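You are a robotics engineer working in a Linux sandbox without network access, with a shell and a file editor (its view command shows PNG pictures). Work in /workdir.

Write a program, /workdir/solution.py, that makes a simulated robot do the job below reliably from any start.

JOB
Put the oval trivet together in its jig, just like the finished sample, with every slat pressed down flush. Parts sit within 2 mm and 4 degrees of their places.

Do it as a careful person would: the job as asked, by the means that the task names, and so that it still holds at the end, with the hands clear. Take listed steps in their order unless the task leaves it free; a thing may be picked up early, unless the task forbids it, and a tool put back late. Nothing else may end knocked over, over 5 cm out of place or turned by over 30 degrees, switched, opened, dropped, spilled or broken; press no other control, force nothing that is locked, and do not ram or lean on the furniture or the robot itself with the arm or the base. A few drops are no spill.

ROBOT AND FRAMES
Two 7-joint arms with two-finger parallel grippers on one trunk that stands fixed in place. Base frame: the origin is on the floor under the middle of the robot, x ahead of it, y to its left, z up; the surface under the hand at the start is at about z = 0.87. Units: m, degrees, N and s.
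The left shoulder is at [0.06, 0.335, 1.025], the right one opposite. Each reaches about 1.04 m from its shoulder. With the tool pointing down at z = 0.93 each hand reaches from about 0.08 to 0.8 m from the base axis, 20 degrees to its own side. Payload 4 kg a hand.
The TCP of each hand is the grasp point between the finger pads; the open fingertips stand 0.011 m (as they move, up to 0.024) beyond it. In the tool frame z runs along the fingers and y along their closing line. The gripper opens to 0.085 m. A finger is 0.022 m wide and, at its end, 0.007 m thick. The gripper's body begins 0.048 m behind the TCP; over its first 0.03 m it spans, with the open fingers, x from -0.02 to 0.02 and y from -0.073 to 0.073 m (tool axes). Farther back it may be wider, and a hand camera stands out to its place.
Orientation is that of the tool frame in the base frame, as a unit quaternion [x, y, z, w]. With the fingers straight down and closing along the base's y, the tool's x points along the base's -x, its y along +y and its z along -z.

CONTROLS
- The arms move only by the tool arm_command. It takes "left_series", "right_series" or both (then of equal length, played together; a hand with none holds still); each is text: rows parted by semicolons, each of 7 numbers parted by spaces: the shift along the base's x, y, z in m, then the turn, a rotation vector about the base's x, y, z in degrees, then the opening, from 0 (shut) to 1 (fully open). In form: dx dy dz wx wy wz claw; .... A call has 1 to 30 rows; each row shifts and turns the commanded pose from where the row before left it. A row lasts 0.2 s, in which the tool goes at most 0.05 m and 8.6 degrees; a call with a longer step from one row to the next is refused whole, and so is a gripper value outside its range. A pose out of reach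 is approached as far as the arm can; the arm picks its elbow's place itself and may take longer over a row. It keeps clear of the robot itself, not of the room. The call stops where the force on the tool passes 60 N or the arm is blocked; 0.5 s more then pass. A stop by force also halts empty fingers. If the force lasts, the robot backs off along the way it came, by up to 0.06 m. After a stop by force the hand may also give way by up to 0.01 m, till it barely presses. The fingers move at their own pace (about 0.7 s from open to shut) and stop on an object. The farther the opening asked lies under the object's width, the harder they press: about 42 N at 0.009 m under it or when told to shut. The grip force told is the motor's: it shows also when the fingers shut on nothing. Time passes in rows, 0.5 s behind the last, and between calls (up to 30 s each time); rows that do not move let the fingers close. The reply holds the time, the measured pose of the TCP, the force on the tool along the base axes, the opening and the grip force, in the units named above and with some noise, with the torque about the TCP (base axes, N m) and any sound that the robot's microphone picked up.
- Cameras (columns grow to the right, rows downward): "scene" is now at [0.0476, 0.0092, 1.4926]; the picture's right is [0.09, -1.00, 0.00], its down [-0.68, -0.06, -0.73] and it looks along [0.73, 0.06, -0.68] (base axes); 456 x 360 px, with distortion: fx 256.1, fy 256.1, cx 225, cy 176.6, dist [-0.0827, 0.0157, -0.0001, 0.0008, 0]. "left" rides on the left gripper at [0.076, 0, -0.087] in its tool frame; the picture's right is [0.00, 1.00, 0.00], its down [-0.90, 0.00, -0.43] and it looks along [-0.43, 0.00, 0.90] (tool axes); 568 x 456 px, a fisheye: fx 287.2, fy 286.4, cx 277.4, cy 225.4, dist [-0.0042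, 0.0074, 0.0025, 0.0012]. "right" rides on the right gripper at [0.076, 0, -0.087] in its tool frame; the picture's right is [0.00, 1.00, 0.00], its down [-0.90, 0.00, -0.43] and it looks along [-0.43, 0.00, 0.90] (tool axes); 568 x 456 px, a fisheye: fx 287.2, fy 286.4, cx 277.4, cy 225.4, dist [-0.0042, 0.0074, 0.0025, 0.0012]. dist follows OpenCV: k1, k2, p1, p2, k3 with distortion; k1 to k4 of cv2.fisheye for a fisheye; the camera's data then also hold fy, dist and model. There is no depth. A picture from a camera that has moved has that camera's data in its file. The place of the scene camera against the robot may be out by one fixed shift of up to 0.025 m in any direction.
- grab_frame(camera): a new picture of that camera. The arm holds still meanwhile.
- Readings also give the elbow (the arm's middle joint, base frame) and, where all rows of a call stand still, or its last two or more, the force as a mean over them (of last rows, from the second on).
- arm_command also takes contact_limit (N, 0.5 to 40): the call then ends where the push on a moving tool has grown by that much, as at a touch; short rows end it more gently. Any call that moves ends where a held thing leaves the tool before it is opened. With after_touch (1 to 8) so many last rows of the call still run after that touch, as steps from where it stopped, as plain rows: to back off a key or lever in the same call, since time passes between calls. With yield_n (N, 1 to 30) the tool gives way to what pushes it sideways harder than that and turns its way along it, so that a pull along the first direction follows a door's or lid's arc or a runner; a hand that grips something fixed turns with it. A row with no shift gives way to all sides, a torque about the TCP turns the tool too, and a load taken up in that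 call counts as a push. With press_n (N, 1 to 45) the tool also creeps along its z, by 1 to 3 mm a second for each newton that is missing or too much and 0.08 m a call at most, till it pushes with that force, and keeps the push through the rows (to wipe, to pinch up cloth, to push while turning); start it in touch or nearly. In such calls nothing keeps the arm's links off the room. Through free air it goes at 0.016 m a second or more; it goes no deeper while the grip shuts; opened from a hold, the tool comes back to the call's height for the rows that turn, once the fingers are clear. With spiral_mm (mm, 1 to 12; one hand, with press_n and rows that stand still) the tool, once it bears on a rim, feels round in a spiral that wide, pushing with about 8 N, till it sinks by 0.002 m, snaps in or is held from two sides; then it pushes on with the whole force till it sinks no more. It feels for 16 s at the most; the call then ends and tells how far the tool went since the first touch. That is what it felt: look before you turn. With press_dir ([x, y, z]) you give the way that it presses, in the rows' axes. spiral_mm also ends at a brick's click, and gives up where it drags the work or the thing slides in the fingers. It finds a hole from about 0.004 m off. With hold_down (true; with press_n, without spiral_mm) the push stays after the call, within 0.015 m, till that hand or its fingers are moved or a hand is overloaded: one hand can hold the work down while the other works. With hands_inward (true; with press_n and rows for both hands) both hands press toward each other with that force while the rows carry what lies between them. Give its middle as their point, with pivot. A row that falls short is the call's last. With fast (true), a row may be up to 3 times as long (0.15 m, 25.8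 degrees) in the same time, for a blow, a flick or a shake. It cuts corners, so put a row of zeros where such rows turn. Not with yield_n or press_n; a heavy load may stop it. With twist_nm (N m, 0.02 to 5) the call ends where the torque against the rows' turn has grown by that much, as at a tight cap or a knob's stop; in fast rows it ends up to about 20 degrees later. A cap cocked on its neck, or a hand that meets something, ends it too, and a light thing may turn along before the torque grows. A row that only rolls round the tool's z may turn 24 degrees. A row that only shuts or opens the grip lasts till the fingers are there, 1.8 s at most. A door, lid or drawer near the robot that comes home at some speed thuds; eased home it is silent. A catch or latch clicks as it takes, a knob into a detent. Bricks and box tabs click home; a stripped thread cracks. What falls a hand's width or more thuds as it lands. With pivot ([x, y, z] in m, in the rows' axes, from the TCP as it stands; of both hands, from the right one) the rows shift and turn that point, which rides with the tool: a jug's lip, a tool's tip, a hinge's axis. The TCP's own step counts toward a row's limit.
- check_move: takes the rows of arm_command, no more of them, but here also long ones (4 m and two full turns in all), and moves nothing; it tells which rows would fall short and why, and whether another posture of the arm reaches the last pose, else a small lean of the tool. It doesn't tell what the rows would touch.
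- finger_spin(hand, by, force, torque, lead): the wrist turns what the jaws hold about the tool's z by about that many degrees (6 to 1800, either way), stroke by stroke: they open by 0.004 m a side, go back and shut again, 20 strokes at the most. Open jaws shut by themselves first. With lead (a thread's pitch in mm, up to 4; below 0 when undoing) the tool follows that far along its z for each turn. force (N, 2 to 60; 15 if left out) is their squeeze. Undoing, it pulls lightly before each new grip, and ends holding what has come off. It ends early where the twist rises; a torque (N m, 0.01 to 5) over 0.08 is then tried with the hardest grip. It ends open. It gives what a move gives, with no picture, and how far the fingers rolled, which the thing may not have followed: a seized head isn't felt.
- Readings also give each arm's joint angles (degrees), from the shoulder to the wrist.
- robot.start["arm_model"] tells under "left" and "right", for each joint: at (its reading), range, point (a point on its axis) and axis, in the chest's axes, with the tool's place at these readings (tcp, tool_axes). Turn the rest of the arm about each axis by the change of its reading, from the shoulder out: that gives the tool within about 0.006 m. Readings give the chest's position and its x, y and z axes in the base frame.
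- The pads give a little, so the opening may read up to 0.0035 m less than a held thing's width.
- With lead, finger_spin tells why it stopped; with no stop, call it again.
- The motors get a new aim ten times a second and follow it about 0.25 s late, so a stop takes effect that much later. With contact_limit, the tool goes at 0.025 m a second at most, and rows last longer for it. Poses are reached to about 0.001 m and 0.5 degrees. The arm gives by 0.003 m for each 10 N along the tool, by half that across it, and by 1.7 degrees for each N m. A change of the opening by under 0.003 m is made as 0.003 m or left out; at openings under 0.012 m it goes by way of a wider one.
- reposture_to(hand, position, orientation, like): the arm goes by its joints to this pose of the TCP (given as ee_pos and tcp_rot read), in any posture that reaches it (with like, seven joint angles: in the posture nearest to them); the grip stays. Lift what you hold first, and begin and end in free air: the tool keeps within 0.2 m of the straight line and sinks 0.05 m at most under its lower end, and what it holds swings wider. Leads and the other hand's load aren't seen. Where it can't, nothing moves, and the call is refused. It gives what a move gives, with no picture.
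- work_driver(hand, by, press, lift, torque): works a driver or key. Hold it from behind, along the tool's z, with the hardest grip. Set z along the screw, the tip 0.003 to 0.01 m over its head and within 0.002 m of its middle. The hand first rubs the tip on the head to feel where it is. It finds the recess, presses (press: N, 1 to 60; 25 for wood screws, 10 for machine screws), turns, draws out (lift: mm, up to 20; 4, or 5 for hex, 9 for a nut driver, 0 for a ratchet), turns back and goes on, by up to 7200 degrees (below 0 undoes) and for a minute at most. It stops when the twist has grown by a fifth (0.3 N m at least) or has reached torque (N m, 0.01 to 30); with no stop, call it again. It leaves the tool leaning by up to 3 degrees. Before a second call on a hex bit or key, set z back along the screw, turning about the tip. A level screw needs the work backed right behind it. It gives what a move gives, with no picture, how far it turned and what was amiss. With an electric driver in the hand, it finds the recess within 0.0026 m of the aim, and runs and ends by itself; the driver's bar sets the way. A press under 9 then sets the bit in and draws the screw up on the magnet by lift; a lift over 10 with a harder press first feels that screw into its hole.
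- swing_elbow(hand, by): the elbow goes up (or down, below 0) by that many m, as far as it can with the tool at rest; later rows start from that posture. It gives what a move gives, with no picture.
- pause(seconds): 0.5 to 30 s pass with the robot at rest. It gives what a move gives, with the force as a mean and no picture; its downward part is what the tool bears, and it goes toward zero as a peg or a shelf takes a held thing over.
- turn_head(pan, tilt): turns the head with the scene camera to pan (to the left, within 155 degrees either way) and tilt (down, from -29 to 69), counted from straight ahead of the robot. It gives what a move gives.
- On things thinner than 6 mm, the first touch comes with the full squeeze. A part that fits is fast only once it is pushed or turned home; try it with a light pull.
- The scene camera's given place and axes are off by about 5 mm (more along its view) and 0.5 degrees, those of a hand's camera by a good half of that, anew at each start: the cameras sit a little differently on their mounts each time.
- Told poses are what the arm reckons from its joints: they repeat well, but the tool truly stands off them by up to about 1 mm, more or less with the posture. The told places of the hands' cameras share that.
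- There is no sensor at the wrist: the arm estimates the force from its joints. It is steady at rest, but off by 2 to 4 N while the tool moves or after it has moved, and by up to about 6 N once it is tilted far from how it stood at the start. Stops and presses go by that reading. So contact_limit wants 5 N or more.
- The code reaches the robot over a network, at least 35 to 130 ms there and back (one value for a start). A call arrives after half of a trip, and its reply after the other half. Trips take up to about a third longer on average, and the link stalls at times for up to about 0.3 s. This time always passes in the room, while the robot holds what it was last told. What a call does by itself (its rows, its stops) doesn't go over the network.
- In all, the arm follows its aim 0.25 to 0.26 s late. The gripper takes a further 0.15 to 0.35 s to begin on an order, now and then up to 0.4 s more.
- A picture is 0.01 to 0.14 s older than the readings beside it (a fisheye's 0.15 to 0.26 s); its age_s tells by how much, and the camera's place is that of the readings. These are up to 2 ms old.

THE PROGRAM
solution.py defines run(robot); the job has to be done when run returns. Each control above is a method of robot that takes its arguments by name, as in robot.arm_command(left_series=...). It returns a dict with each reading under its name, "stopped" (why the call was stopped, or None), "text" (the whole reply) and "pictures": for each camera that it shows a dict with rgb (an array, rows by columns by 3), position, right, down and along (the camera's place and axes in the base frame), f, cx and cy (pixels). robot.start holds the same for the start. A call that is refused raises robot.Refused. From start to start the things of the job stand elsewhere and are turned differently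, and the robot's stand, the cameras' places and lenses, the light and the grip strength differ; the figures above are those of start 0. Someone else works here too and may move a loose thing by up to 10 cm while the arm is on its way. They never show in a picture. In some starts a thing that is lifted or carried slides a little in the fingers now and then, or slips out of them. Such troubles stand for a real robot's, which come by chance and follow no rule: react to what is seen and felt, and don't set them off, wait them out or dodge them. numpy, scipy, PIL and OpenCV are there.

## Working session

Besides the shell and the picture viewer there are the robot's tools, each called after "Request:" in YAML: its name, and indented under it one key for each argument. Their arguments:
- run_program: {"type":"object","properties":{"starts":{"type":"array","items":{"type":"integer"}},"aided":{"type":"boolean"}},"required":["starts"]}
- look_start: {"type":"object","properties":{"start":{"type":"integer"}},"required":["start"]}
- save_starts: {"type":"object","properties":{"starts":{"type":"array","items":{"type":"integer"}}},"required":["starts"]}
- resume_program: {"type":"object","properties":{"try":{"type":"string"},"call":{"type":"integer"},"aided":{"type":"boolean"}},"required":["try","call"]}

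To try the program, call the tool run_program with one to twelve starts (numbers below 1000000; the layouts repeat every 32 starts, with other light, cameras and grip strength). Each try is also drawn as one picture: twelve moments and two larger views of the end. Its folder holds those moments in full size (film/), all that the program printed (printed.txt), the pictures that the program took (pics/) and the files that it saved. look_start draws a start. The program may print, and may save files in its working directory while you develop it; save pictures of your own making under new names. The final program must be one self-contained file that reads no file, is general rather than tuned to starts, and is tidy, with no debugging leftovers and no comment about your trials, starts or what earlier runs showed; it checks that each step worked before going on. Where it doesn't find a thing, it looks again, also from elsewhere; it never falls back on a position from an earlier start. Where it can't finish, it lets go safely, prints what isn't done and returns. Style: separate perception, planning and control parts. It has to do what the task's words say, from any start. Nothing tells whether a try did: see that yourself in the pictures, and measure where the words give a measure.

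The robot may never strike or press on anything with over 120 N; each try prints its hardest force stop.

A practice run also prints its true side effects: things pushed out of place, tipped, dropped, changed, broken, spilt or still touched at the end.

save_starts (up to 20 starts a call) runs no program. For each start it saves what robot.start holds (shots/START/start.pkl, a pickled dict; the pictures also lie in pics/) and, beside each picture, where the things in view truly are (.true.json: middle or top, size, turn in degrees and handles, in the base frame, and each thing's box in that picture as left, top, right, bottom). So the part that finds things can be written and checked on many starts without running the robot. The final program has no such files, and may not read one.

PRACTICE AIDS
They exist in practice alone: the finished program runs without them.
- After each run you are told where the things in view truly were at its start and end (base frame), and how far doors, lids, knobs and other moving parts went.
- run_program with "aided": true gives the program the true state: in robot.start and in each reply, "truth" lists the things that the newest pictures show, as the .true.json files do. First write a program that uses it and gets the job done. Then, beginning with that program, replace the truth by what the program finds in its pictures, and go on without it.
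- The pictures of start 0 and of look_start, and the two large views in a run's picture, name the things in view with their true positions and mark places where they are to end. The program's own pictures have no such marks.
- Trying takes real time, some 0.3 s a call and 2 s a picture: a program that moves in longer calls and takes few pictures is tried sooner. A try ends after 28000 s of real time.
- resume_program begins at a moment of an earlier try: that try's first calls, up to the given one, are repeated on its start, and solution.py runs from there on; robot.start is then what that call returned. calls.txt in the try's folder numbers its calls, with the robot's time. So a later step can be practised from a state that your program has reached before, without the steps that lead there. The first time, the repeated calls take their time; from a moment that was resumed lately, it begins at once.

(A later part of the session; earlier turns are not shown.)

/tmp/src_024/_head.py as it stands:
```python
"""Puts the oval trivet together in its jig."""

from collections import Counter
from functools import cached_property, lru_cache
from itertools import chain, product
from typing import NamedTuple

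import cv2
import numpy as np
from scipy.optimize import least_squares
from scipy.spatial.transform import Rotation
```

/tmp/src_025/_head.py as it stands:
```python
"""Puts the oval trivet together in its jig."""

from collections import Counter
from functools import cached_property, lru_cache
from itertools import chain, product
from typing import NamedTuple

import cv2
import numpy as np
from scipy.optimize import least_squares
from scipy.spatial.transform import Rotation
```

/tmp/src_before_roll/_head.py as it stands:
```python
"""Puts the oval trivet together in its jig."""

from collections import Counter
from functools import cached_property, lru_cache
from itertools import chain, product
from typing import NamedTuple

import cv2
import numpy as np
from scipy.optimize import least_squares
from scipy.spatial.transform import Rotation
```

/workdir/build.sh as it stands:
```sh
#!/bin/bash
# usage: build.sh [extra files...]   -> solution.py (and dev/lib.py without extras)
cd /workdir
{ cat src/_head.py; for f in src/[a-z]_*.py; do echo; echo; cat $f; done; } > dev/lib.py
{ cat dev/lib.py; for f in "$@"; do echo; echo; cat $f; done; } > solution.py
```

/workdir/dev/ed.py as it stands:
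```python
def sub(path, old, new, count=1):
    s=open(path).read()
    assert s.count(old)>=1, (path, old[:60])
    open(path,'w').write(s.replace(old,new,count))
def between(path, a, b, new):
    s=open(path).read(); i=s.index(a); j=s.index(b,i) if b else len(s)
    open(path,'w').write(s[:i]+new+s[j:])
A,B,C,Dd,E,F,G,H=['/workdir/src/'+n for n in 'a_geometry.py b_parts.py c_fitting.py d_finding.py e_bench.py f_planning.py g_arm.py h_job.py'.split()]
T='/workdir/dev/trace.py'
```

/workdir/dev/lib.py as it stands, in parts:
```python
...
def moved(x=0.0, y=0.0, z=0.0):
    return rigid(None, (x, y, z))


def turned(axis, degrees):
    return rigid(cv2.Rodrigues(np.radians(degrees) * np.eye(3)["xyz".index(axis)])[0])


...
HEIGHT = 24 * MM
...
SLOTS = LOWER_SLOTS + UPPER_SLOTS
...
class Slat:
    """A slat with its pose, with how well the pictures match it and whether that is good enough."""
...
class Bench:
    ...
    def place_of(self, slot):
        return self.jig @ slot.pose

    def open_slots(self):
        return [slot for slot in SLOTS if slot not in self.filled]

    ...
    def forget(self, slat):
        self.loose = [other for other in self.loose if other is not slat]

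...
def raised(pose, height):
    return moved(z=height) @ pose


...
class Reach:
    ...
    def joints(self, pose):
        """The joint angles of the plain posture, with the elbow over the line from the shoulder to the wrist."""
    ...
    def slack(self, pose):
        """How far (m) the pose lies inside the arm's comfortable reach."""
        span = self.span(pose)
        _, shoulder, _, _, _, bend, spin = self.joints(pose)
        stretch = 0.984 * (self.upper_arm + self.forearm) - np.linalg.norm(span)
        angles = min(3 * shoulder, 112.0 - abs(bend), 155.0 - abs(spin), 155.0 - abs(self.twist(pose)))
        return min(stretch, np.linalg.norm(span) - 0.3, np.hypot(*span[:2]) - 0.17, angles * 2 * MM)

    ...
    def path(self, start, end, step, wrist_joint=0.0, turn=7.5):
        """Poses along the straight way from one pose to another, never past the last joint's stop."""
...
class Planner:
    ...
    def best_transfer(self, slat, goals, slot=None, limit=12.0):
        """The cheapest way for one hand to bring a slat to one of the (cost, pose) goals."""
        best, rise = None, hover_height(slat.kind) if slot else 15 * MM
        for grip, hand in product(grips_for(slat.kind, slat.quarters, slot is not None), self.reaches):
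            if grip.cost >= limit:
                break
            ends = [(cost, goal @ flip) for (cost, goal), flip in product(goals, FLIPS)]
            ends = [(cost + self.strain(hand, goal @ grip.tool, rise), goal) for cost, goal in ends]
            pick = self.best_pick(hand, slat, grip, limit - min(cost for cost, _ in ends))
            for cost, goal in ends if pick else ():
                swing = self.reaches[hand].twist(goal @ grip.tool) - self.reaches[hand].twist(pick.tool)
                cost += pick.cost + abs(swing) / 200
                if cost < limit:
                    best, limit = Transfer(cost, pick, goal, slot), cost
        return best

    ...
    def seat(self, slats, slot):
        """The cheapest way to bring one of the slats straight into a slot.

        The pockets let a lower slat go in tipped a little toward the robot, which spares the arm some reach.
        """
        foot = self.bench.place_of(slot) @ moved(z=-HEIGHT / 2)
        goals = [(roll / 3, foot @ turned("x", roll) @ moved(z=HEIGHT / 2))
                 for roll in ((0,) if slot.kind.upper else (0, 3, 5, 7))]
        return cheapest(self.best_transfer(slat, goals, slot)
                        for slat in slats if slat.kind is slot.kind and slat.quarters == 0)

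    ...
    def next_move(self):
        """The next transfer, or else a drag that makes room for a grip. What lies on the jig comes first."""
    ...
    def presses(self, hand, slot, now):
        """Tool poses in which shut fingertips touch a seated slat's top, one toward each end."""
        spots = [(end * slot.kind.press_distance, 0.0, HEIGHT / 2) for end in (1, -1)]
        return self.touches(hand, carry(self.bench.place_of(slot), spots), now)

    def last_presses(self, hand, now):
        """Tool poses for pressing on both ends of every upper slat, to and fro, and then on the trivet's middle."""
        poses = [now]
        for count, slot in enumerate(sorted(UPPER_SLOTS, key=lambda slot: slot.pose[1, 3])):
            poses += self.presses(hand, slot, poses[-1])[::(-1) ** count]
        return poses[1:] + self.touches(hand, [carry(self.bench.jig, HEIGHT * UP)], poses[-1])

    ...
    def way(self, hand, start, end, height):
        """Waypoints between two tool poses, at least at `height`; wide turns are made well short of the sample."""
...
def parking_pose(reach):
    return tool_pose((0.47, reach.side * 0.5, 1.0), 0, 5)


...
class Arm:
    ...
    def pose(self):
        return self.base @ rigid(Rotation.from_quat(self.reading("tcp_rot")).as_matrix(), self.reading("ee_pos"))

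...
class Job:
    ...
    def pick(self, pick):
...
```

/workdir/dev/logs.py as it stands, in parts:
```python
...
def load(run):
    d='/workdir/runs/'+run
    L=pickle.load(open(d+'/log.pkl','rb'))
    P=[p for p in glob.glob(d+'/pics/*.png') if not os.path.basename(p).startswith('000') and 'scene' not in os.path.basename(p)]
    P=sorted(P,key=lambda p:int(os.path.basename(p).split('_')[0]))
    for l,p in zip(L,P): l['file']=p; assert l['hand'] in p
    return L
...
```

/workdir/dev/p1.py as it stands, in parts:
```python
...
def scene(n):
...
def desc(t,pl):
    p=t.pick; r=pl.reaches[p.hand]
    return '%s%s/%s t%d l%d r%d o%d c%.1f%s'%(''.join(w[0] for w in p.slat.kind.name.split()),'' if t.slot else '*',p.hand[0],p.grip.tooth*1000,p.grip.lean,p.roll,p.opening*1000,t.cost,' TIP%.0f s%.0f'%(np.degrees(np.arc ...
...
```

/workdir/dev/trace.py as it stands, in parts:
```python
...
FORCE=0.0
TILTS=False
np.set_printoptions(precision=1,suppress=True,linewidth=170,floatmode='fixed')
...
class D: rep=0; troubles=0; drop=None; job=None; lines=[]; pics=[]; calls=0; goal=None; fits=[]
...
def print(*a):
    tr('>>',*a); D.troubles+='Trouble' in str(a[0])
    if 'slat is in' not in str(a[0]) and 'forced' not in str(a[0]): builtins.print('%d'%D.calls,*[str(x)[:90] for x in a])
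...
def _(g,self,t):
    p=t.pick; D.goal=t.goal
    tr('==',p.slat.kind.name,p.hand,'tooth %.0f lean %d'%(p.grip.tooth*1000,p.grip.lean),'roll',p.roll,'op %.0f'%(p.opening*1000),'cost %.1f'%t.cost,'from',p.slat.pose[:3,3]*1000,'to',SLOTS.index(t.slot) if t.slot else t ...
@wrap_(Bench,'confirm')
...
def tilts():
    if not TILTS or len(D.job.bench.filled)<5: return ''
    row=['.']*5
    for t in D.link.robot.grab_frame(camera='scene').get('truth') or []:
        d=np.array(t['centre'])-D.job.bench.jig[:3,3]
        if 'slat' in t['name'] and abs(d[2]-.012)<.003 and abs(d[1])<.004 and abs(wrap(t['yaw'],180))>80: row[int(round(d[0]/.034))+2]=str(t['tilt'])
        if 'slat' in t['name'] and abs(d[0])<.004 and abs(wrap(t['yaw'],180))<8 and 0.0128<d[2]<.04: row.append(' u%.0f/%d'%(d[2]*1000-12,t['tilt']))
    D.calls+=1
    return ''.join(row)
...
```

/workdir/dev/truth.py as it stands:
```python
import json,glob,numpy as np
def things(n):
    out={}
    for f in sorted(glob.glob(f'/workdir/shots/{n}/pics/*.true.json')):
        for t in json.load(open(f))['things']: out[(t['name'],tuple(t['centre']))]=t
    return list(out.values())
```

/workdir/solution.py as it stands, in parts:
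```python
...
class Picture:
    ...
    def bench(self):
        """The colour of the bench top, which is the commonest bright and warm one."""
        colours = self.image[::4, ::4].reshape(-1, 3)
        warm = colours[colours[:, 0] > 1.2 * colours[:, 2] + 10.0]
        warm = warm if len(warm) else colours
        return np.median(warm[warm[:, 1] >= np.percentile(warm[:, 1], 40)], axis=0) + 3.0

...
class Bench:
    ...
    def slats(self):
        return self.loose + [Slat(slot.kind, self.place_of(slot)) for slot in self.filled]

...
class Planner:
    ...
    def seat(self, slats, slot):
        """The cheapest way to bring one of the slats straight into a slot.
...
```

```bash
cd /workdir/dev; python3 - <<'E'
from ed import *
sub(F,'''[(roll / 3, foot @ turned("x", roll) @ moved(z=HEIGHT / 2))
                 for roll in ((0,) if slot.kind.upper else (0, 3, 5, 7))]''','''[(cost, foot @ turned("x", roll) @ moved(z=HEIGHT / 2))
                 for cost, roll in (((0.0, 0),) if slot.kind.upper else ((0.0, 0), (1.0, 5), (2.0, 7)))]''')
E
cd ..; ./build.sh; cd dev; python3 p1.py 0 2 12 16 17 26 28
cat > p6.py <<'E'
from p1 import *
for n in (12,16,26,28):
  for dx in (0,0.005,0.01,0.02):
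    b,pl=scene(n); b.jig=moved(x=dx)@b.jig; out=[]
    while b.open_slots() and len(out)<20:
        t=pl.next_move()
        if t is None: out.append('NONE'); break
        b.forget(t.pick.slat)
        if t.slot:
            r=pl.reaches[t.pick.hand]
            b.filled.append(t.slot); P=pl.presses(t.pick.hand,t.slot,t.goal@t.pick.grip.tool); sl=min(r.slack(raised(q,0.025)) for q in P)
            if sl<0.008: out.append('PRESS%d %.0f'%(SLOTS.index(t.slot),sl*1000))
            s=r.slack(t.goal@t.pick.grip.tool)
            if t.cost>1.5 or s<.012: out.append('%d '%SLOTS.index(t.slot)+desc(t,pl)+' s%.0f J%s'%(s*1000,r.joints(t.goal@t.pick.grip.tool)[4:].round()))
        else: b.loose.append(Slat(t.pick.slat.kind,t.goal)); out.append(desc(t,pl))
    L=pl.last_presses('right',parking_pose(pl.reaches['right']))
    print(n,dx,' | '.join(out),'last',round(1000*min(pl.reaches['right'].slack(raised(q,.02)) for q in L)))
E
python3 p6.py
```

```text
0 [0.66 0.05] 12 0.6s 
2 [0.66 0.1 ] 12 0.7s 
12 [ 0.71 -0.05] 12 1.7s sm/l t-17 l52 r0 o26 c3.5 TIP5 s12
16 [0.71 0.  ] 12 1.8s sm/l t-17 l45 r0 o26 c2.6 TIP5 s10 | lm/l t17 l25 r18 o26 c2.2
17 [0.66 0.1 ] 12 0.5s 
26 [0.71 0.05] 12 1.4s sm/l t-17 l45 r0 o26 c2.4 TIP5 s13
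28 [ 0.71 -0.1 ] 12 2.0s sm/r t-17 l35 r0 o26 c2.6 TIP5 s9
12 0 0 sm/l t-17 l52 r0 o26 c3.5 TIP5 s12 s12 J[-53.  74.  96.] last 17
12 0.005 0 sm/r t-17 l58 r0 o26 c3.7 TIP5 s11 s11 J[-59.  82. 105.] last 13
12 0.01 1 lm/l t-17 l45 r0 o26 c1.8 s7 J[-45.  78.  86.] | 0 sm/r t-17 l58 r0 o26 c4.1 TIP5 s6 s6 J[-59.  83. 103.] last 22
12 0.02 1 lm/l t-17 l45 r0 o26 c2.3 TIP5 s19 s19 J[-46.  71.  92.] | 3 lm/l t-17 l25 r12 o26 c1.7 s24 J[-24.  77.  74.] | sm*/l t17 l25 r0 o26 c4.3 | 0 sm/r t-17 l52 r0 o26 c4.2 TIP7 s4 s4 J[-53.  81. 100.] last 13
16 0 0 sm/l t-17 l45 r0 o26 c2.6 TIP5 s10 s10 J[-45.  76.  93.] | 3 lm/l t17 l25 r18 o26 c2.2 s44 J[-25.  73.  77.] last 16
16 0.005 0 sm/l t-17 l52 r0 o26 c2.9 TIP5 s9 s9 J[-53.  77.  98.] | 3 lm/l t17 l25 r18 o26 c2.2 s39 J[-25.  74.  77.] last 20
16 0.01 0 sm/l t-17 l52 r0 o26 c3.2 TIP5 s5 s5 J[-53.  79.  96.] | 1 lm/l t-17 l45 r0 o26 c1.5 s12 J[-45.  80.  90.] | 3 lm/l t17 l25 r18 o26 c2.2 s35 J[-25.  75.  76.] last 16
16 0.02 1 lm/l t-17 l35 r0 o26 c2.0 TIP5 s13 s13 J[-35.  76.  87.] | 3 lm/l t17 l25 r18 o26 c2.2 s25 J[-24.  77.  76.] | sm*/l t17 l25 r0 o26 c4.2 | 0 sm/l t-17 l58 r0 o26 c4.4 TIP7 s3 s3 J[-59.  79. 102.] last 19
26 0 0 sm/l t-17 l45 r0 o26 c2.4 TIP5 s13 s13 J[-46.  79.  97.] | 3 lm/l t17 l25 r12 o26 c1.5 s56 J[-25.  72.  82.] last 19
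26 0.005 0 sm/l t-17 l45 r0 o26 c2.7 TIP5 s8 s8 J[-46.  80.  96.] | 3 lm/l t17 l25 r12 o26 c1.5 s52 J[-25.  73.  82.] last 15
26 0.01 0 sm/l t-17 l52 r0 o26 c3.2 TIP5 s5 s5 J[-53.  82.  99.] | 3 lm/l t17 l25 r12 o26 c1.5 s47 J[-25.  74.  82.] last 14
26 0.02 1 lm/l t17 l35 r0 o26 c1.8 TIP5 s14 s14 J[-35.  76.  88.] | 3 lm/l t17 l25 r12 o26 c1.5 s38 J[-25.  76.  81.] | sm*/l t17 l25 r6 o26 c4.6 | 0 sm/l t-17 l52 r0 o26 c4.2 TIP7 s3 s3 J[-53.  81. 100.] last 12
28 0 0 sm/r t-17 l35 r0 o26 c2.6 TIP5 s9 s9 J[-35.  82.  93.] | 1 lm/l t-17 l45 r0 o26 c1.9 s6 J[-45.  75.  82.] | 3 lm/l t-17 l25 r12 o26 c1.9 s23 J[-23.  75.  70.] last 36
28 0.005 0 sm/r t-17 l45 r0 o26 c3.0 TIP5 s8 s8 J[-46.  83.  99.] | 1 lm/r t-17 l45 r-6 o26 c2.0 s20 J[-45.  84.  98.] | 3 lm/l t-17 l25 r12 o26 c1.9 s19 J[-23.  76.  69.] last 31
28 0.01 0 sm/r t-17 l52 r0 o26 c3.6 TIP5 s4 s4 J[-52.  85. 101.] | 1 lm/r t-17 l45 r-6 o26 c2.0 s15 J[-45.  85.  97.] | 3 lm/l t-17 l25 r12 o26 c2.0 s15 J[-23.  78.  69.] last 27
28 0.02 1 lm/r t-17 l58 r0 o26 c2.4 s10 J[-58.  88. 102.] | 3 lm/l t17 l35 r12 o26 c2.0 s18 J[-34.  72.  74.] | sm*/l t17 l25 r0 o26 c4.2 | 0 sm/r t17 l52 r0 o26 c4.3 TIP7 s3 s3 J[-53.  82. 101.] last 18
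```

```bash
cd /workdir/dev; python3 - <<'E'
from ed import *
sub(T,"TILTS=False","TILTS=True")
sub(T,"if not TILTS or len(D.job.bench.filled)<5: return ''","if not TILTS or D.goal is None or SLOTS[0].kind.name!='short maple' or not (D.goal[2,2]<.9999 or len(D.job.bench.filled) in (5,) and not D.job.hold): return ''")
sub(T,"'to',SLOTS.index(t.slot) if t.slot else t.goal[:3,3]*1000)","'to',SLOTS.index(t.slot) if t.slot else t.goal[:3,3]*1000,'tip %.0f'%np.degrees(np.arccos(min(1,t.goal[2,2]))))")
E
cd ..
./build.sh dev/trace.py; python3 -c "import ast;ast.parse(open('solution.py').read())"
```

```text
(no output)
```

Request:
run_program:
  starts: [26,28,12]
  aided: true

```text
start 26: the program ran to its end; ended at 1205 s after 696 calls; force stops 0; side effects: none; picture: runs/027_start26/film.png
truly, at the start (base frame, m): short maple trivet slat middle [0.585, 0.367, 0.891], turned -85.0 degrees; purpleheart trivet slat middle [0.637, 0.371, 0.891], turned -85.0 degrees; long maple trivet slat middle [0.689, 0.375, 0.891], turned -85.0 degrees; short maple trivet slat middle [0.741, 0.379, 0.891], turned -85.0 degrees; long maple trivet slat middle [0.792, 0.384, 0.891], turned -85.0 degrees; long walnut trivet slat middle [0.715, -0.129, 0.891], turned 0.0 degrees; short walnut trivet slat middle [0.715, -0.171, 0.891], turned 0.0 degrees; cherry trivet slat middle [0.715, -0.213, 0.891], turned 0.0 degrees; padauk trivet slat middle [0.715, -0.255, 0.891], turned 0.0 degrees; short walnut trivet slat middle [0.715, -0.297, 0.891], turned 0.0 degrees; long walnut trivet slat middle [0.715, -0.339, 0.891], turned 0.0 degrees; cherry trivet slat middle [0.715, -0.381, 0.891], turned 0.0 degrees; air filter door middle [0.299, -0.79, 1.33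], turned to 0.0 degrees (shut 0.0, open 110.0)
truly, at the end (base frame, m): short maple trivet slat middle [0.642, 0.05, 0.902], turned 90.0 degrees; purpleheart trivet slat middle [0.71, 0.05, 0.902], turned 90.0 degrees; long maple trivet slat middle [0.744, 0.05, 0.902], turned 90.0 degrees; short maple trivet slat middle [0.778, 0.05, 0.902], turned -90.0 degrees; long maple trivet slat middle [0.676, 0.05, 0.902], turned -90.0 degrees; long walnut trivet slat middle [0.71, 0.016, 0.902], turned 0.0 degrees; short walnut trivet slat middle [0.71, -0.052, 0.902], turned 0.0 degrees; cherry trivet slat middle [0.71, -0.018, 0.902], turned 0.0 degrees; padauk trivet slat middle [0.71, 0.05, 0.902], turned 0.0 degrees; short walnut trivet slat middle [0.71, 0.152, 0.902], turned 0.0 degrees; long walnut trivet slat middle [0.71, 0.084, 0.902], turned 0.0 degrees; cherry trivet slat middle [0.71, 0.118, 0.902], turned 0.0 degrees; first trivet parts board middle [0.69, 0.376, 0.877], turned -86.0 degrees; second trivet parts board middle [0.715, -0.255, 0.877], turned -90.0 degrees; wooden mallet middle [0.748, -0.46, 0.89], turned -88.0 degrees
truly, parts that move: air filter door turns from 0 (shut) to 110 (open) degrees: 0 at the start, 0 to 0 on the way, 0 at the end; standing dowel slides from 0 (shut) to 21 (open) mm: 0 at the start, 0 to 0 on the way, 0 at the end; standing screw slides from 0 (shut) to 20 (open) mm: 0 at the start, 0 to 0 on the way, 0 at the end
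key (0.289, -0.546) 0.0
693 The trivet is together.
repostures 37
tops [0, 0, 0, 0, 0, 0, 0, 0, 0, 0, 0] tilts [0, 0, 0, 0, 0, 0, 0, 0, 0, 1, 1]

start 28: the program ran to its end; ended at 1153 s after 678 calls; force stops 0; side effects: none; picture: runs/027_start28/film.png
truly, at the start (base frame, m): short maple trivet slat middle [0.592, 0.237, 0.891], turned -89.0 degrees; purpleheart trivet slat middle [0.644, 0.238, 0.891], turned -89.0 degrees; long maple trivet slat middle [0.696, 0.239, 0.891], turned -89.0 degrees; short maple trivet slat middle [0.748, 0.24, 0.891], turned -89.0 degrees; long maple trivet slat middle [0.833, 0.236, 0.891], turned -82.0 degrees; long walnut trivet slat middle [0.715, -0.279, 0.891], turned 0.0 degrees; short walnut trivet slat middle [0.715, -0.321, 0.891], turned 0.0 degrees; cherry trivet slat middle [0.715, -0.363, 0.891], turned 0.0 degrees; padauk trivet slat middle [0.715, -0.405, 0.891], turned 0.0 degrees; short walnut trivet slat middle [0.715, -0.447, 0.891], turned 0.0 degrees; long walnut trivet slat middle [0.715, -0.489, 0.891], turned 0.0 degrees; cherry trivet slat middle [0.715, -0.531, 0.891], turned 0.0 degrees; first trivet parts board middle [0.696, 0.239, 0.877], turned -89.0 degrees; trivet jig middle [0.71, -0.1, 0.884], turned -90.0 degrees
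truly, at the end (base frame, m): short maple trivet slat middle [0.778, -0.1, 0.902], turned -90.0 degrees; purpleheart trivet slat middle [0.71, -0.1, 0.902], turned -90.0 degrees; long maple trivet slat middle [0.744, -0.1, 0.902], turned -90.0 degrees; short maple trivet slat middle [0.642, -0.1, 0.902], turned -90.0 degrees; long maple trivet slat middle [0.676, -0.1, 0.902], turned -90.0 degrees; long walnut trivet slat middle [0.71, -0.134, 0.902], turned 0.0 degrees; short walnut trivet slat middle [0.71, -0.202, 0.902], turned 0.0 degrees; cherry trivet slat middle [0.71, -0.168, 0.902], turned 0.0 degrees; padauk trivet slat middle [0.71, -0.1, 0.902], turned 0.0 degrees; short walnut trivet slat middle [0.71, 0.002, 0.902], turned 0.0 degrees; long walnut trivet slat middle [0.71, -0.066, 0.902], turned 0.0 degrees; cherry trivet slat middle [0.71, -0.032, 0.902], turned 0.0 degrees; second trivet parts board middle [0.715, -0.405, 0.877], turned -90.0 degrees; first trivet parts board middle [0.696, 0.239, 0.877], turned -89.0 degrees; wooden mallet middle [0.748, -0.61, 0.89], turned -88.0 degrees
truly, parts that move: standing dowel slides from 0 (shut) to 21 (open) mm: 0 at the start, 0 to 0 on the way, 0 at the end; standing screw slides from 0 (shut) to 20 (open) mm: 0 at the start, 0 to 0 on the way, 0 at the end
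key (0.449, -0.597) 0.0
675 The trivet is together.
repostures 30
tops [0, 0, 0, 0, 0, 0, 0, 0, 0, 0, 0] tilts [0, 0, 0, 0, 0, 0, 0, 0, 1, 1, 1]

start 12: the program ran to its end; ended at 1371 s after 751 calls; force stops 0; side effects: none; picture: runs/027_start12/film.png
truly, at the start (base frame, m): short maple trivet slat middle [0.597, 0.378, 0.891], turned 79.0 degrees; purpleheart trivet slat middle [0.632, 0.29, 0.891], turned -99.0 degrees; long maple trivet slat middle [0.684, 0.282, 0.891], turned -99.0 degrees; short maple trivet slat middle [0.735, 0.274, 0.891], turned -99.0 degrees; long maple trivet slat middle [0.825, 0.296, 0.891], turned -76.0 degrees; long walnut trivet slat middle [0.715, -0.229, 0.891], turned 0.0 degrees; short walnut trivet slat middle [0.715, -0.271, 0.891], turned 0.0 degrees; cherry trivet slat middle [0.715, -0.313, 0.891], turned 0.0 degrees; padauk trivet slat middle [0.715, -0.355, 0.891], turned 0.0 degrees; short walnut trivet slat middle [0.715, -0.397, 0.891], turned 0.0 degrees; long walnut trivet slat middle [0.715, -0.439, 0.891], turned 0.0 degrees; cherry trivet slat middle [0.715, -0.481, 0.891], turned 0.0 degrees
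truly, at the end (base frame, m): short maple trivet slat middle [0.778, -0.05, 0.902], turned -90.0 degrees; purpleheart trivet slat middle [0.71, -0.05, 0.902], turned 90.0 degrees; long maple trivet slat middle [0.744, -0.05, 0.902], turned -90.0 degrees; short maple trivet slat middle [0.642, -0.05, 0.902], turned 90.0 degrees; long maple trivet slat middle [0.677, -0.05, 0.902], turned -90.0 degrees; long walnut trivet slat middle [0.71, -0.084, 0.902], turned 0.0 degrees; short walnut trivet slat middle [0.71, -0.152, 0.902], turned 0.0 degrees; cherry trivet slat middle [0.71, -0.118, 0.902], turned 0.0 degrees; padauk trivet slat middle [0.71, -0.05, 0.902], turned 0.0 degrees; short walnut trivet slat middle [0.71, 0.052, 0.902], turned 0.0 degrees; long walnut trivet slat middle [0.71, -0.016, 0.902], turned 0.0 degrees; cherry trivet slat middle [0.71, 0.018, 0.902], turned 0.0 degrees; second trivet parts board middle [0.715, -0.353, 0.877], turned -90.0 degrees; first trivet parts board middle [0.684, 0.282, 0.877], turned -99.0 degrees; wooden mallet middle [0.748, -0.56, 0.89], turned -88.0 degrees
truly, parts that move: standing dowel slides from 0 (shut) to 21 (open) mm: 0 at the start, 0 to 0 on the way, 0 at the end
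key (0.338, -0.575) 0.0
207 Trouble: the left arm was stopped: stopped (left hand): the held thing left the tool; the 
748 The trivet is together.
repostures 52
tops [0, 0, 0, 0, 0, 0, 0, 0, 0, 0, 0] tilts [0, 0, 0, 0, 0, 0, 0, 0, 1, 1, 2]
```

```bash
cd /workdir
for s in 26 28 12; do echo "#### $s"; awk '/==/{p=/tip [1-9]/} p' runs/027_start$s/trace.txt | cut -c1-170 | sed -E 's/ +/ /g'; grep -E "POSTURE|SHORT|HOME|STOP|Trouble" runs/027_start$s/trace.txt | cut -c1-150 | grep -v "as much as was asked" | head -20; done
```

```text
#### 26
86 154s == short maple left tooth -17 lean 45 roll 6 op 26 cost 2.9 from [739.4 379.8 891.0] to 0 tip 5
93 174s confirm True (0.86 0.77 214) [-0.5 0.0 0.0 -1.1 0.0 0.3] true-est [-0.5 -1.5 -0.1]
100 187s held (0.86 0.79 113) [ 0.2 0.3 0.0 -0.0 -0.0 -0.1] true-est [-0.3 0.2 0.3]
100 187s jig (0.98 0.98 182) [ 0.4 0.7 -0.4 0.0 -0.0 0.1]
101 189s lined [ 0.3 -0.1 0.5 0.2 -0.0 0.2]
102 189s held (0.91 0.85 109) [-0.2 -0.0 0.2 0.1 0.0 -0.1] true-est [ 0.4 -0.1 -0.2]
102 189s jig (0.95 0.97 196) [ 0.2 0.3 -0.4 0.0 -0.0 0.1]
104 192s lined [-0.1 0.1 -0.1 0.3 0.2 0.1]
107 195s press 12: [ 0.2 0.7 3.1 -1.0 -0.1] F [-2.1 2.8 10.5] .....
109 197s press 24: [ 0.9 0.3 0.6 -0.9 -0.1] F [-4.1 2.9 23.0] ....5
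117 212s press 9: -0.1 F [-2.0 2.3 9.6] ....0
119 214s press 18: -0.1 F [-3.1 3.0 17.4] ....0
125 222s press 9: -0.4 F [-1.5 1.7 8.5] ....0
127 224s press 18: -0.4 F [-1.8 1.5 17.2] ....0
130 229s >> The short maple slat is in (1 of 12).
#### 28
86 152s == short maple right tooth -17 lean 35 roll 0 op 26 cost 2.6 from [592.4 237.4 892.1] to 0 tip 5
92 168s confirm True (0.82 0.77 162) [-0.4 -0.9 0.1 -0.3 0.0 -0.1] true-est [ 0.0 1.2 -1.2]
100 181s held (0.87 0.80 127) [-0.0 -0.1 0.0 0.1 -0.1 0.2] true-est [ 1.6 1.3 -0.2]
100 181s jig (0.98 0.98 199) [ 0.4 -0.4 0.2 -0.0 -0.0 0.0]
101 184s lined [ 0.3 0.1 0.3 -0.0 -0.4 -0.3]
102 184s held (0.86 0.78 127) [-0.0 0.0 -0.1 -0.0 0.0 0.0] true-est [ 1.7 1.1 -0.2]
102 184s jig (0.98 0.96 205) [ 0.3 -0.5 0.2 -0.0 0.0 0.0]
105 187s lined [ 1.0 -0.7 -1.1 -0.1 -0.1 0.0]
108 190s press 12: [-0.3 -0.5 4.0 -0.1 0.0] F [ 0.2 -3.5 10.7] .....
110 192s press 24: [-0.3 -0.6 2.8 -0.2 -0.1] F [-1.8 -4.0 23.1] .....
118 207s press 9: 4.0 F [ 0.7 -2.4 8.5] .....
120 209s press 18: -0.5 F [ 1.3 -2.0 16.4] ....0
125 216s press 9: -0.1 F [-0.9 -1.9 8.8] ....0
127 218s press 18: -0.4 F [-2.7 -2.6 17.6] ....2
129 220s >> The short maple slat is in (1 of 12).
#### 12
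86 156s == short maple left tooth -17 lean 52 roll 0 op 26 cost 3.6 from [595.8 378.0 891.0] to 0 tip 5
93 176s confirm True (0.89 0.83 144) [-0.4 0.1 -0.1 0.1 -0.1 0.1] true-est [ 0.6 -1.3 0.1]
104 197s POSTURE left [ 6.0 70.0 -18.0 23.0 145.0 -75.0 -92.0] [ 453.1 295.9 1169.9]
105 200s POSTURE left [ -6.0 17.0 -28.0 102.0 127.0 -52.0 -77.0] [ 180.0 347.9 1428.2]
105 200s HOME left [ -6.0 17.0 -28.0 102.0 127.0 -52.0 -77.0]
107 209s POSTURE left [ 63.0 31.0 103.0 81.0 148.0 -105.0 -146.0] [ 174.0 137.1 1382.0]
109 210s POSTURE left [ 64.0 26.0 97.0 81.0 153.0 -102.0 -152.0] [ 154.9 162.0 1398.9]
110 211s POSTURE left [ 64.0 26.0 97.0 81.0 153.0 -102.0 -152.0] [ 154.9 162.0 1398.9]
111 212s POSTURE left [ 64.0 26.0 97.0 81.0 153.0 -102.0 -152.0] [ 154.9 162.0 1398.9]
112 214s POSTURE left [ 46.0 9.0 52.0 80.0 172.0 -94.0 -175.0] [ 117.1 282.1 1438.9]
113 215s POSTURE left [ 46.0 10.0 52.0 80.0 172.0 -94.0 -175.0] [ 117.1 282.1 1438.9]
114 219s POSTURE left [ 36.0 29.0 36.0 90.0 121.0 -56.0 -90.0] [ 230.0 216.1 1392.0]
115 220s POSTURE left [ 27.0 27.0 23.0 90.0 128.0 -52.0 -94.0] [ 232.9 246.9 1398.9]
116 222s POSTURE left [ 19.0 26.0 10.0 89.0 135.0 -48.0 -98.0] [ 238.1 275.2 1402.1]
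117 225s POSTURE left [ 9.0 69.0 2.0 24.0 126.0 -78.0 -89.0] [ 447.9 272.0 1175.8]
118 225s held (0.76 0.65 116) [ 0.2 0.2 -1.2 -0.0 0.6 0.2] true-est [-0.1 -0.7 -0.2]
118 225s jig (0.97 0.97 184) [ 0.5 0.5 -0.1 0.0 -0.0 0.0]
119 227s POSTURE left [ 9.0 70.0 2.0 27.0 125.0 -76.0 -85.0] [ 450.9 274.0 1168.1]
119 227s lined [ 0.5 0.5 0.1 0.0 -0.1 0.2]
120 227s held (0.79 0.72 114) [ 0.1 -0.1 -0.4 -0.0 0.5 -0.0] true-est [-0.4 -0.5 -0.6]
120 227s jig (0.92 0.93 199) [ 0.6 0.2 -0.3 0.0 -0.0 0.0]
121 229s POSTURE left [ 9.0 71.0 2.0 26.0 124.0 -77.0 -84.0] [ 453.9 275.0 1163.1]
122 230s POSTURE left [ 9.0 70.0 2.0 29.0 124.0 -76.0 -84.0] [ 450.9 275.0 1169.1]
123 231s POSTURE left [ 9.0 70.0 2.0 28.0 124.0 -76.0 -84.0] [ 452.0 274.9 1166.9]
123 231s lined [ 0.3 0.4 -0.6 -0.1 -0.0 0.2]
124 232s POSTURE left [ 9.0 70.0 2.0 28.0 124.0 -76.0 -84.0] [ 452.0 274.9 1166.9]
125 234s POSTURE left [ 9.0 70.0 2.0 30.0 124.0 -74.0 -82.0] [ 452.1 276.0 1167.0]
126 234s press 12: [ 0.1 0.9 7.1 -0.5 -0.1] F [-5.1 -1.7 10.8] .....
127 237s POSTURE left [ 8.0 72.0 1.0 29.0 123.0 -75.0 -81.0] [ 456.0 278.1 1157.0]
128 237s press 24: [ 0.3 0.1 0.7 -1.4 -0.4] F [-5.3 -0.3 21.8] ....5
129 238s POSTURE left [ 8.0 72.0 2.0 28.0 122.0 -76.0 -82.0] [ 455.9 276.1 1156.0]
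130 240s POSTURE left [ 8.0 72.0 2.0 28.0 122.0 -76.0 -82.0] [ 456.2 275.8 1157.0]
131 242s POSTURE left [ 9.0 71.0 4.0 25.0 123.0 -78.0 -85.0] [ 454.0 272.9 1161.0]
132 243s POSTURE left [ 9.0 71.0 3.0 25.0 122.0 -78.0 -85.0] [ 452.9 276.1 1164.9]
133 246s POSTURE left [ 29.0 62.0 24.0 30.0 134.0 -65.0 -131.0] [ 388.9 155.1 1220.0]
134 249s POSTURE left [ 64.0 15.0 29.0 91.0 152.0 -46.0 -143.0] [ 113.0 235.1 1431.0]
134 249s HOME left [ 64.0 15.0 29.0 91.0 152.0 -46.0 -143.0]
142 273s press 9: -0.2 F [-1.1 -1.0 8.3] ....1
144 275s press 18: -0.4 F [-3.1 0.1 17.5] ....0
150 284s press 9: -0.3 F [-2.2 -2.3 8.5] ....1
152 286s press 18: -0.3 F [-3.6 -2.3 17.7] ....1
155 290s >> The short maple slat is in (1 of 12).
104 197s   POSTURE left [  6.0  70.0 -18.0  23.0 145.0 -75.0 -92.0] [ 453.1  295.9 1169.9]
105 200s   POSTURE left [ -6.0  17.0 -28.0 102.0 127.0 -52.0 -77.0] [ 180.0  347.9 1428.2]
105 200s   HOME left [ -6.0  17.0 -28.0 102.0 127.0 -52.0 -77.0]
107 209s   POSTURE left [  63.0   31.0  103.0   81.0  148.0 -105.0 -146.0] [ 174.0  137.1 1382.0]
109 210s   POSTURE left [  64.0   26.0   97.0   81.0  153.0 -102.0 -152.0] [ 154.9  162.0 1398.9]
110 211s   POSTURE left [  64.0   26.0   97.0   81.0  153.0 -102.0 -152.0] [ 154.9  162.0 1398.9]
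111 212s   POSTURE left [  64.0   26.0   97.0   81.0  153.0 -102.0 -152.0] [ 154.9  162.0 1398.9]
112 214s   POSTURE left [  46.0    9.0   52.0   80.0  172.0  -94.0 -175.0] [ 117.1  282.1 1438.9]
113 215s   POSTURE left [  46.0   10.0   52.0   80.0  172.0  -94.0 -175.0] [ 117.1  282.1 1438.9]
114 219s   POSTURE left [ 36.0  29.0  36.0  90.0 121.0 -56.0 -90.0] [ 230.0  216.1 1392.0]
115 220s   POSTURE left [ 27.0  27.0  23.0  90.0 128.0 -52.0 -94.0] [ 232.9  246.9 1398.9]
116 222s   POSTURE left [ 19.0  26.0  10.0  89.0 135.0 -48.0 -98.0] [ 238.1  275.2 1402.1]
117 225s   POSTURE left [  9.0  69.0   2.0  24.0 126.0 -78.0 -89.0] [ 447.9  272.0 1175.8]
119 227s   POSTURE left [  9.0  70.0   2.0  27.0 125.0 -76.0 -85.0] [ 450.9  274.0 1168.1]
121 229s   POSTURE left [  9.0  71.0   2.0  26.0 124.0 -77.0 -84.0] [ 453.9  275.0 1163.1]
122 230s   POSTURE left [  9.0  70.0   2.0  29.0 124.0 -76.0 -84.0] [ 450.9  275.0 1169.1]
123 231s   POSTURE left [  9.0  70.0   2.0  28.0 124.0 -76.0 -84.0] [ 452.0  274.9 1166.9]
124 232s   POSTURE left [  9.0  70.0   2.0  28.0 124.0 -76.0 -84.0] [ 452.0  274.9 1166.9]
125 234s   POSTURE left [  9.0  70.0   2.0  30.0 124.0 -74.0 -82.0] [ 452.1  276.0 1167.0]
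127 237s   POSTURE left [  8.0  72.0   1.0  29.0 123.0 -75.0 -81.0] [ 456.0  278.1 1157.0]
```

View /workdir/runs/027_start26/film.png

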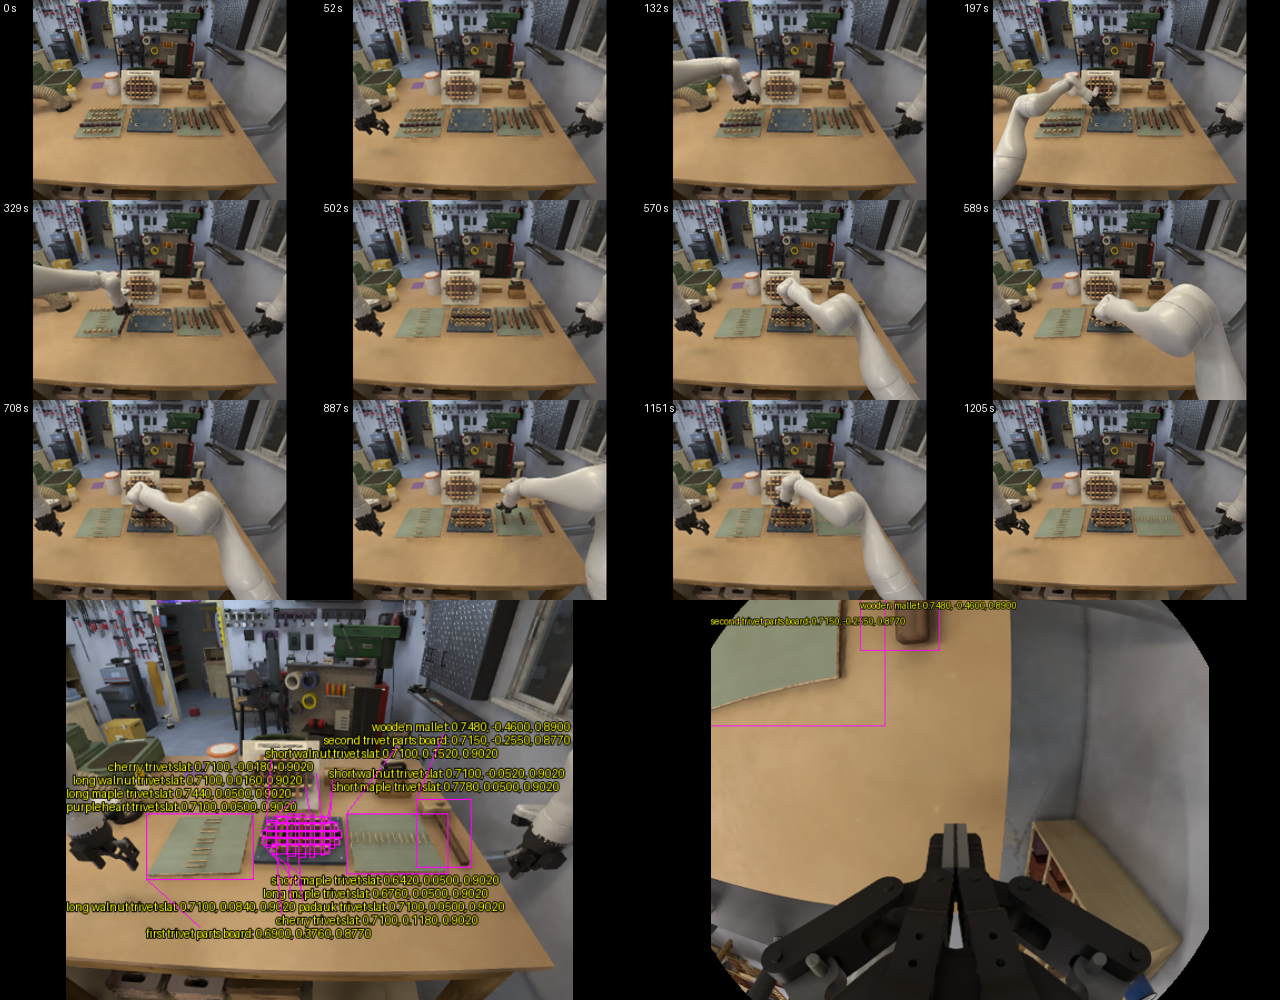

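```bash
cd /workdir/dev; cat > p7.py <<'E'
from p1 import *
np.set_printoptions(precision=0,suppress=True,linewidth=170)
for n in (12,16,26,28):
    b,pl=scene(n); slot=SLOTS[0]; foot=b.place_of(slot)@moved(z=-HEIGHT/2)
    for roll in (5,7):
        for s in b.loose:
            if s.kind is not slot.kind: continue
            t=pl.best_transfer(s,[(0.0,foot@turned('x',roll)@moved(z=HEIGHT/2))],slot)
            if t is None: print(n,roll,s.pose[:2,3]*1000,'none'); continue
            r=pl.reaches[t.pick.hand]; end=t.goal@t.pick.grip.tool
            W=[t.pick.tool]+pl.way(t.pick.hand,raised(t.pick.tool,.05),raised(end,.05),0.9)+[end]
            P=[p for a,c in zip(W,W[1:]) for p in r.path(a,c,.02)]
            J=np.array([r.joints(p) for p in P])
            print(n,roll,s.pose[:2,3]*1000,desc(t,pl),'pickJ',J[0][4:],'minJ6',J[:,5].min().round(),'J5 range',J[:,4].min().round(),J[:,4].max().round(),'end',J[-1][4:])
E
python3 p7.py; sed -n '/^86 /,/^104 /p' ../runs/027_start12/trace.txt | cut -c1-160; sed -n '87,105p' ../runs/027_start12/calls.txt | cut -c1-150
```

```text
12 5 [597. 378.] sm/l t-17 l52 r0 o26 c2.5 TIP5 s12 pickJ [  53.   74. -131.] minJ6 -23.0 J5 range -102.0 106.0 end [-53.  74.  96.]
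12 5 [735. 274.] sm/r t-17 l58 r0 o26 c2.6 TIP5 s16 pickJ [-59.  53.  81.] minJ6 53.0 J5 range -61.0 -56.0 end [-59.  81. 106.]
12 7 [597. 378.] sm/l t-17 l45 r0 o26 c2.1 TIP7 s14 pickJ [  48.   70. -126.] minJ6 1.0 J5 range -70.0 83.0 end [-46.  71.  93.]
12 7 [735. 274.] sm/l t-17 l45 r0 o26 c2.3 TIP7 s14 pickJ [  43.   96. -107.] minJ6 6.0 J5 range -58.0 65.0 end [-46.  71.  93.]
16 5 [578. 328.] sm/l t-17 l45 r0 o26 c1.6 TIP5 s10 pickJ [-40.  82. 130.] minJ6 76.0 J5 range -47.0 -40.0 end [-45.  76.  93.]
16 5 [734. 329.] sm/l t-17 l45 r6 o26 c2.0 TIP5 s10 pickJ [-44.  92. 116.] minJ6 76.0 J5 range -46.0 -44.0 end [-45.  76.  93.]
16 7 [578. 328.] sm/l t-17 l35 r0 o26 c1.2 TIP7 s10 pickJ [-34.  76. 124.] minJ6 74.0 J5 range -37.0 -33.0 end [-34.  75.  87.]
16 7 [734. 329.] sm/l t-17 l35 r6 o26 c1.7 TIP7 s10 pickJ [-35.  86. 113.] minJ6 75.0 J5 range -36.0 -34.0 end [-34.  75.  87.]
26 5 [585. 367.] sm/l t-17 l45 r0 o26 c1.4 TIP5 s13 pickJ [-41.  82. 128.] minJ6 79.0 J5 range -46.0 -40.0 end [-46.  79.  97.]
26 5 [741. 379.] sm/l t-17 l45 r6 o26 c1.9 TIP5 s13 pickJ [-44.  93. 114.] minJ6 79.0 J5 range -46.0 -44.0 end [-46.  79.  97.]
26 7 [585. 367.] sm/l t-17 l35 r0 o26 c0.8 TIP7 s15 pickJ [-34.  76. 123.] minJ6 76.0 J5 range -36.0 -33.0 end [-35.  76.  92.]
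26 7 [741. 379.] sm/l t-17 l35 r6 o26 c1.3 TIP7 s15 pickJ [-35.  88. 111.] minJ6 76.0 J5 range -36.0 -34.0 end [-35.  76.  92.]
28 5 [592. 237.] sm/r t-17 l35 r0 o26 c1.6 TIP5 s9 pickJ [-34.  59.  71.] minJ6 59.0 J5 range -35.0 -32.0 end [-35.  82.  93.]
28 5 [748. 240.] sm/l t-51 l52 r0 o26 c4.2 TIP5 s9 pickJ [-50.  97. 106.] minJ6 73.0 J5 range -53.0 -50.0 end [-53.  73.  95.]
28 7 [592. 237.] sm/r t-17 l25 r0 o26 c1.0 TIP7 s12 pickJ [-21.  71.  58.] minJ6 71.0 J5 range -25.0 -20.0 end [-25.  79.  88.]
28 7 [748. 240.] sm/l t-17 l52 r0 o26 c2.6 TIP7 s10 pickJ [-50.  94. 107.] minJ6 70.0 J5 range -53.0 -50.0 end [-53.  70.  95.]
86 156s survey [ 710.6 -380.3] False gone [] new ['padauk [ 716.0 -355.0  891.0] h0 q0', 'long walnut [ 716.0 -229.0  891.0] h0 q0', 'cherry [ 716.0 -481.0  891
86 156s == short maple left tooth -17 lean 52 roll 0 op 26 cost 3.6 from [595.8 378.0 891.0] to 0 tip 5
93 176s   confirm True (0.89 0.83 144) [-0.4  0.1 -0.1  0.1 -0.1  0.1] true-est [ 0.6 -1.3  0.1]
104 197s   POSTURE left [  6.0  70.0 -18.0  23.0 145.0 -75.0 -92.0] [ 453.1  295.9 1169.9]
87 165.1 s arm_command
88 168.8 s arm_command
89 170.3 s reposture_to
90 171.9 s reposture_to
91 174.3 s arm_command
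92 175.5 s arm_command
93 175.6 s grab_frame
94 177.4 s arm_command
95 179.4 s arm_command
96 181.1 s arm_command
97 183.3 s arm_command
98 185.7 s arm_command
99 188.1 s arm_command
100 190.7 s arm_command
101 192.1 s reposture_to
102 193.2 s reposture_to
103 194.3 s reposture_to
104 197.1 s arm_command
105 200.2 s arm_command
```

```bash
cd /workdir/dev; cat > p8.py <<'E'
from p1 import *
import json
res={}
for n in range(32):
    b,pl=scene(n); out=[]; allp=[]
    while b.open_slots() and len(allp)<20:
        t=pl.next_move()
        if t is None: out.append('NONE'); break
        r=pl.reaches[t.pick.hand]; end=t.goal@t.pick.grip.tool
        W=[t.pick.tool]+pl.way(t.pick.hand,raised(t.pick.tool,.05),raised(end,.05),0.9)+[end]
        J=np.array([r.joints(p) for a,c in zip(W,W[1:]) for p in r.path(a,c,.02)])
        b.forget(t.pick.slat); allp.append(desc(t,pl).split(' c')[0])
        if t.slot: b.filled.append(t.slot)
        else: b.loose.append(Slat(t.pick.slat.kind,t.goal))
        if J[:,5].min()<12 or t.pick.grip.lean>45 or not t.slot: out.append(desc(t,pl)+' J6 %.0f/%.0f/%.0f'%(J[0,5],J[:,5].min(),J[-1,5]))
    res[n]=allp
    if out: print(n,' | '.join(out))
json.dump(res,open(sys.argv[1],'w'))
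E
python3 p8.py /tmp/plan_a.json
python3 - <<'E'
from ed import *
sub(F,'''        """The cheapest way for one hand to bring a slat to one of the (cost, pose) goals."""
''','''        """The cheapest way for one hand to bring a slat to one of the (cost, pose) goals.

        A hand that leans far is spared wide swings, on which its wrist would pass the dead point.
        """
''')
sub(F,"cost += pick.cost + abs(swing) / 200\n","cost += pick.cost + abs(swing) / 200 + (abs(swing) > 100.0) * max(grip.lean - 35, 0) / 8\n")
E
cd ..; ./build.sh; cd dev; echo after; python3 p8.py /tmp/plan_b.json; python3 - <<'E'
import json
a,b=[json.load(open(f'/tmp/plan_{k}.json')) for k in 'ab']
for n in a:
    if a[n]!=b[n]: print(n,[x for x in a[n] if x not in b[n]],'->',[x for x in b[n] if x not in a[n]])
E
```

```text
12 sm/l t-17 l52 r0 o26 c3.5 TIP5 s12 J6 74/-23/74
after
12 sm/r t-17 l58 r0 o26 c3.6 TIP5 s16 J6 53/53/81
12 ['sm/l t-17 l52 r0 o26'] -> ['sm/r t-17 l58 r0 o26']
```

```bash
cd /workdir
./build.sh dev/trace.py; python3 -c "import ast;ast.parse(open('solution.py').read())"
```

```text
(no output)
```

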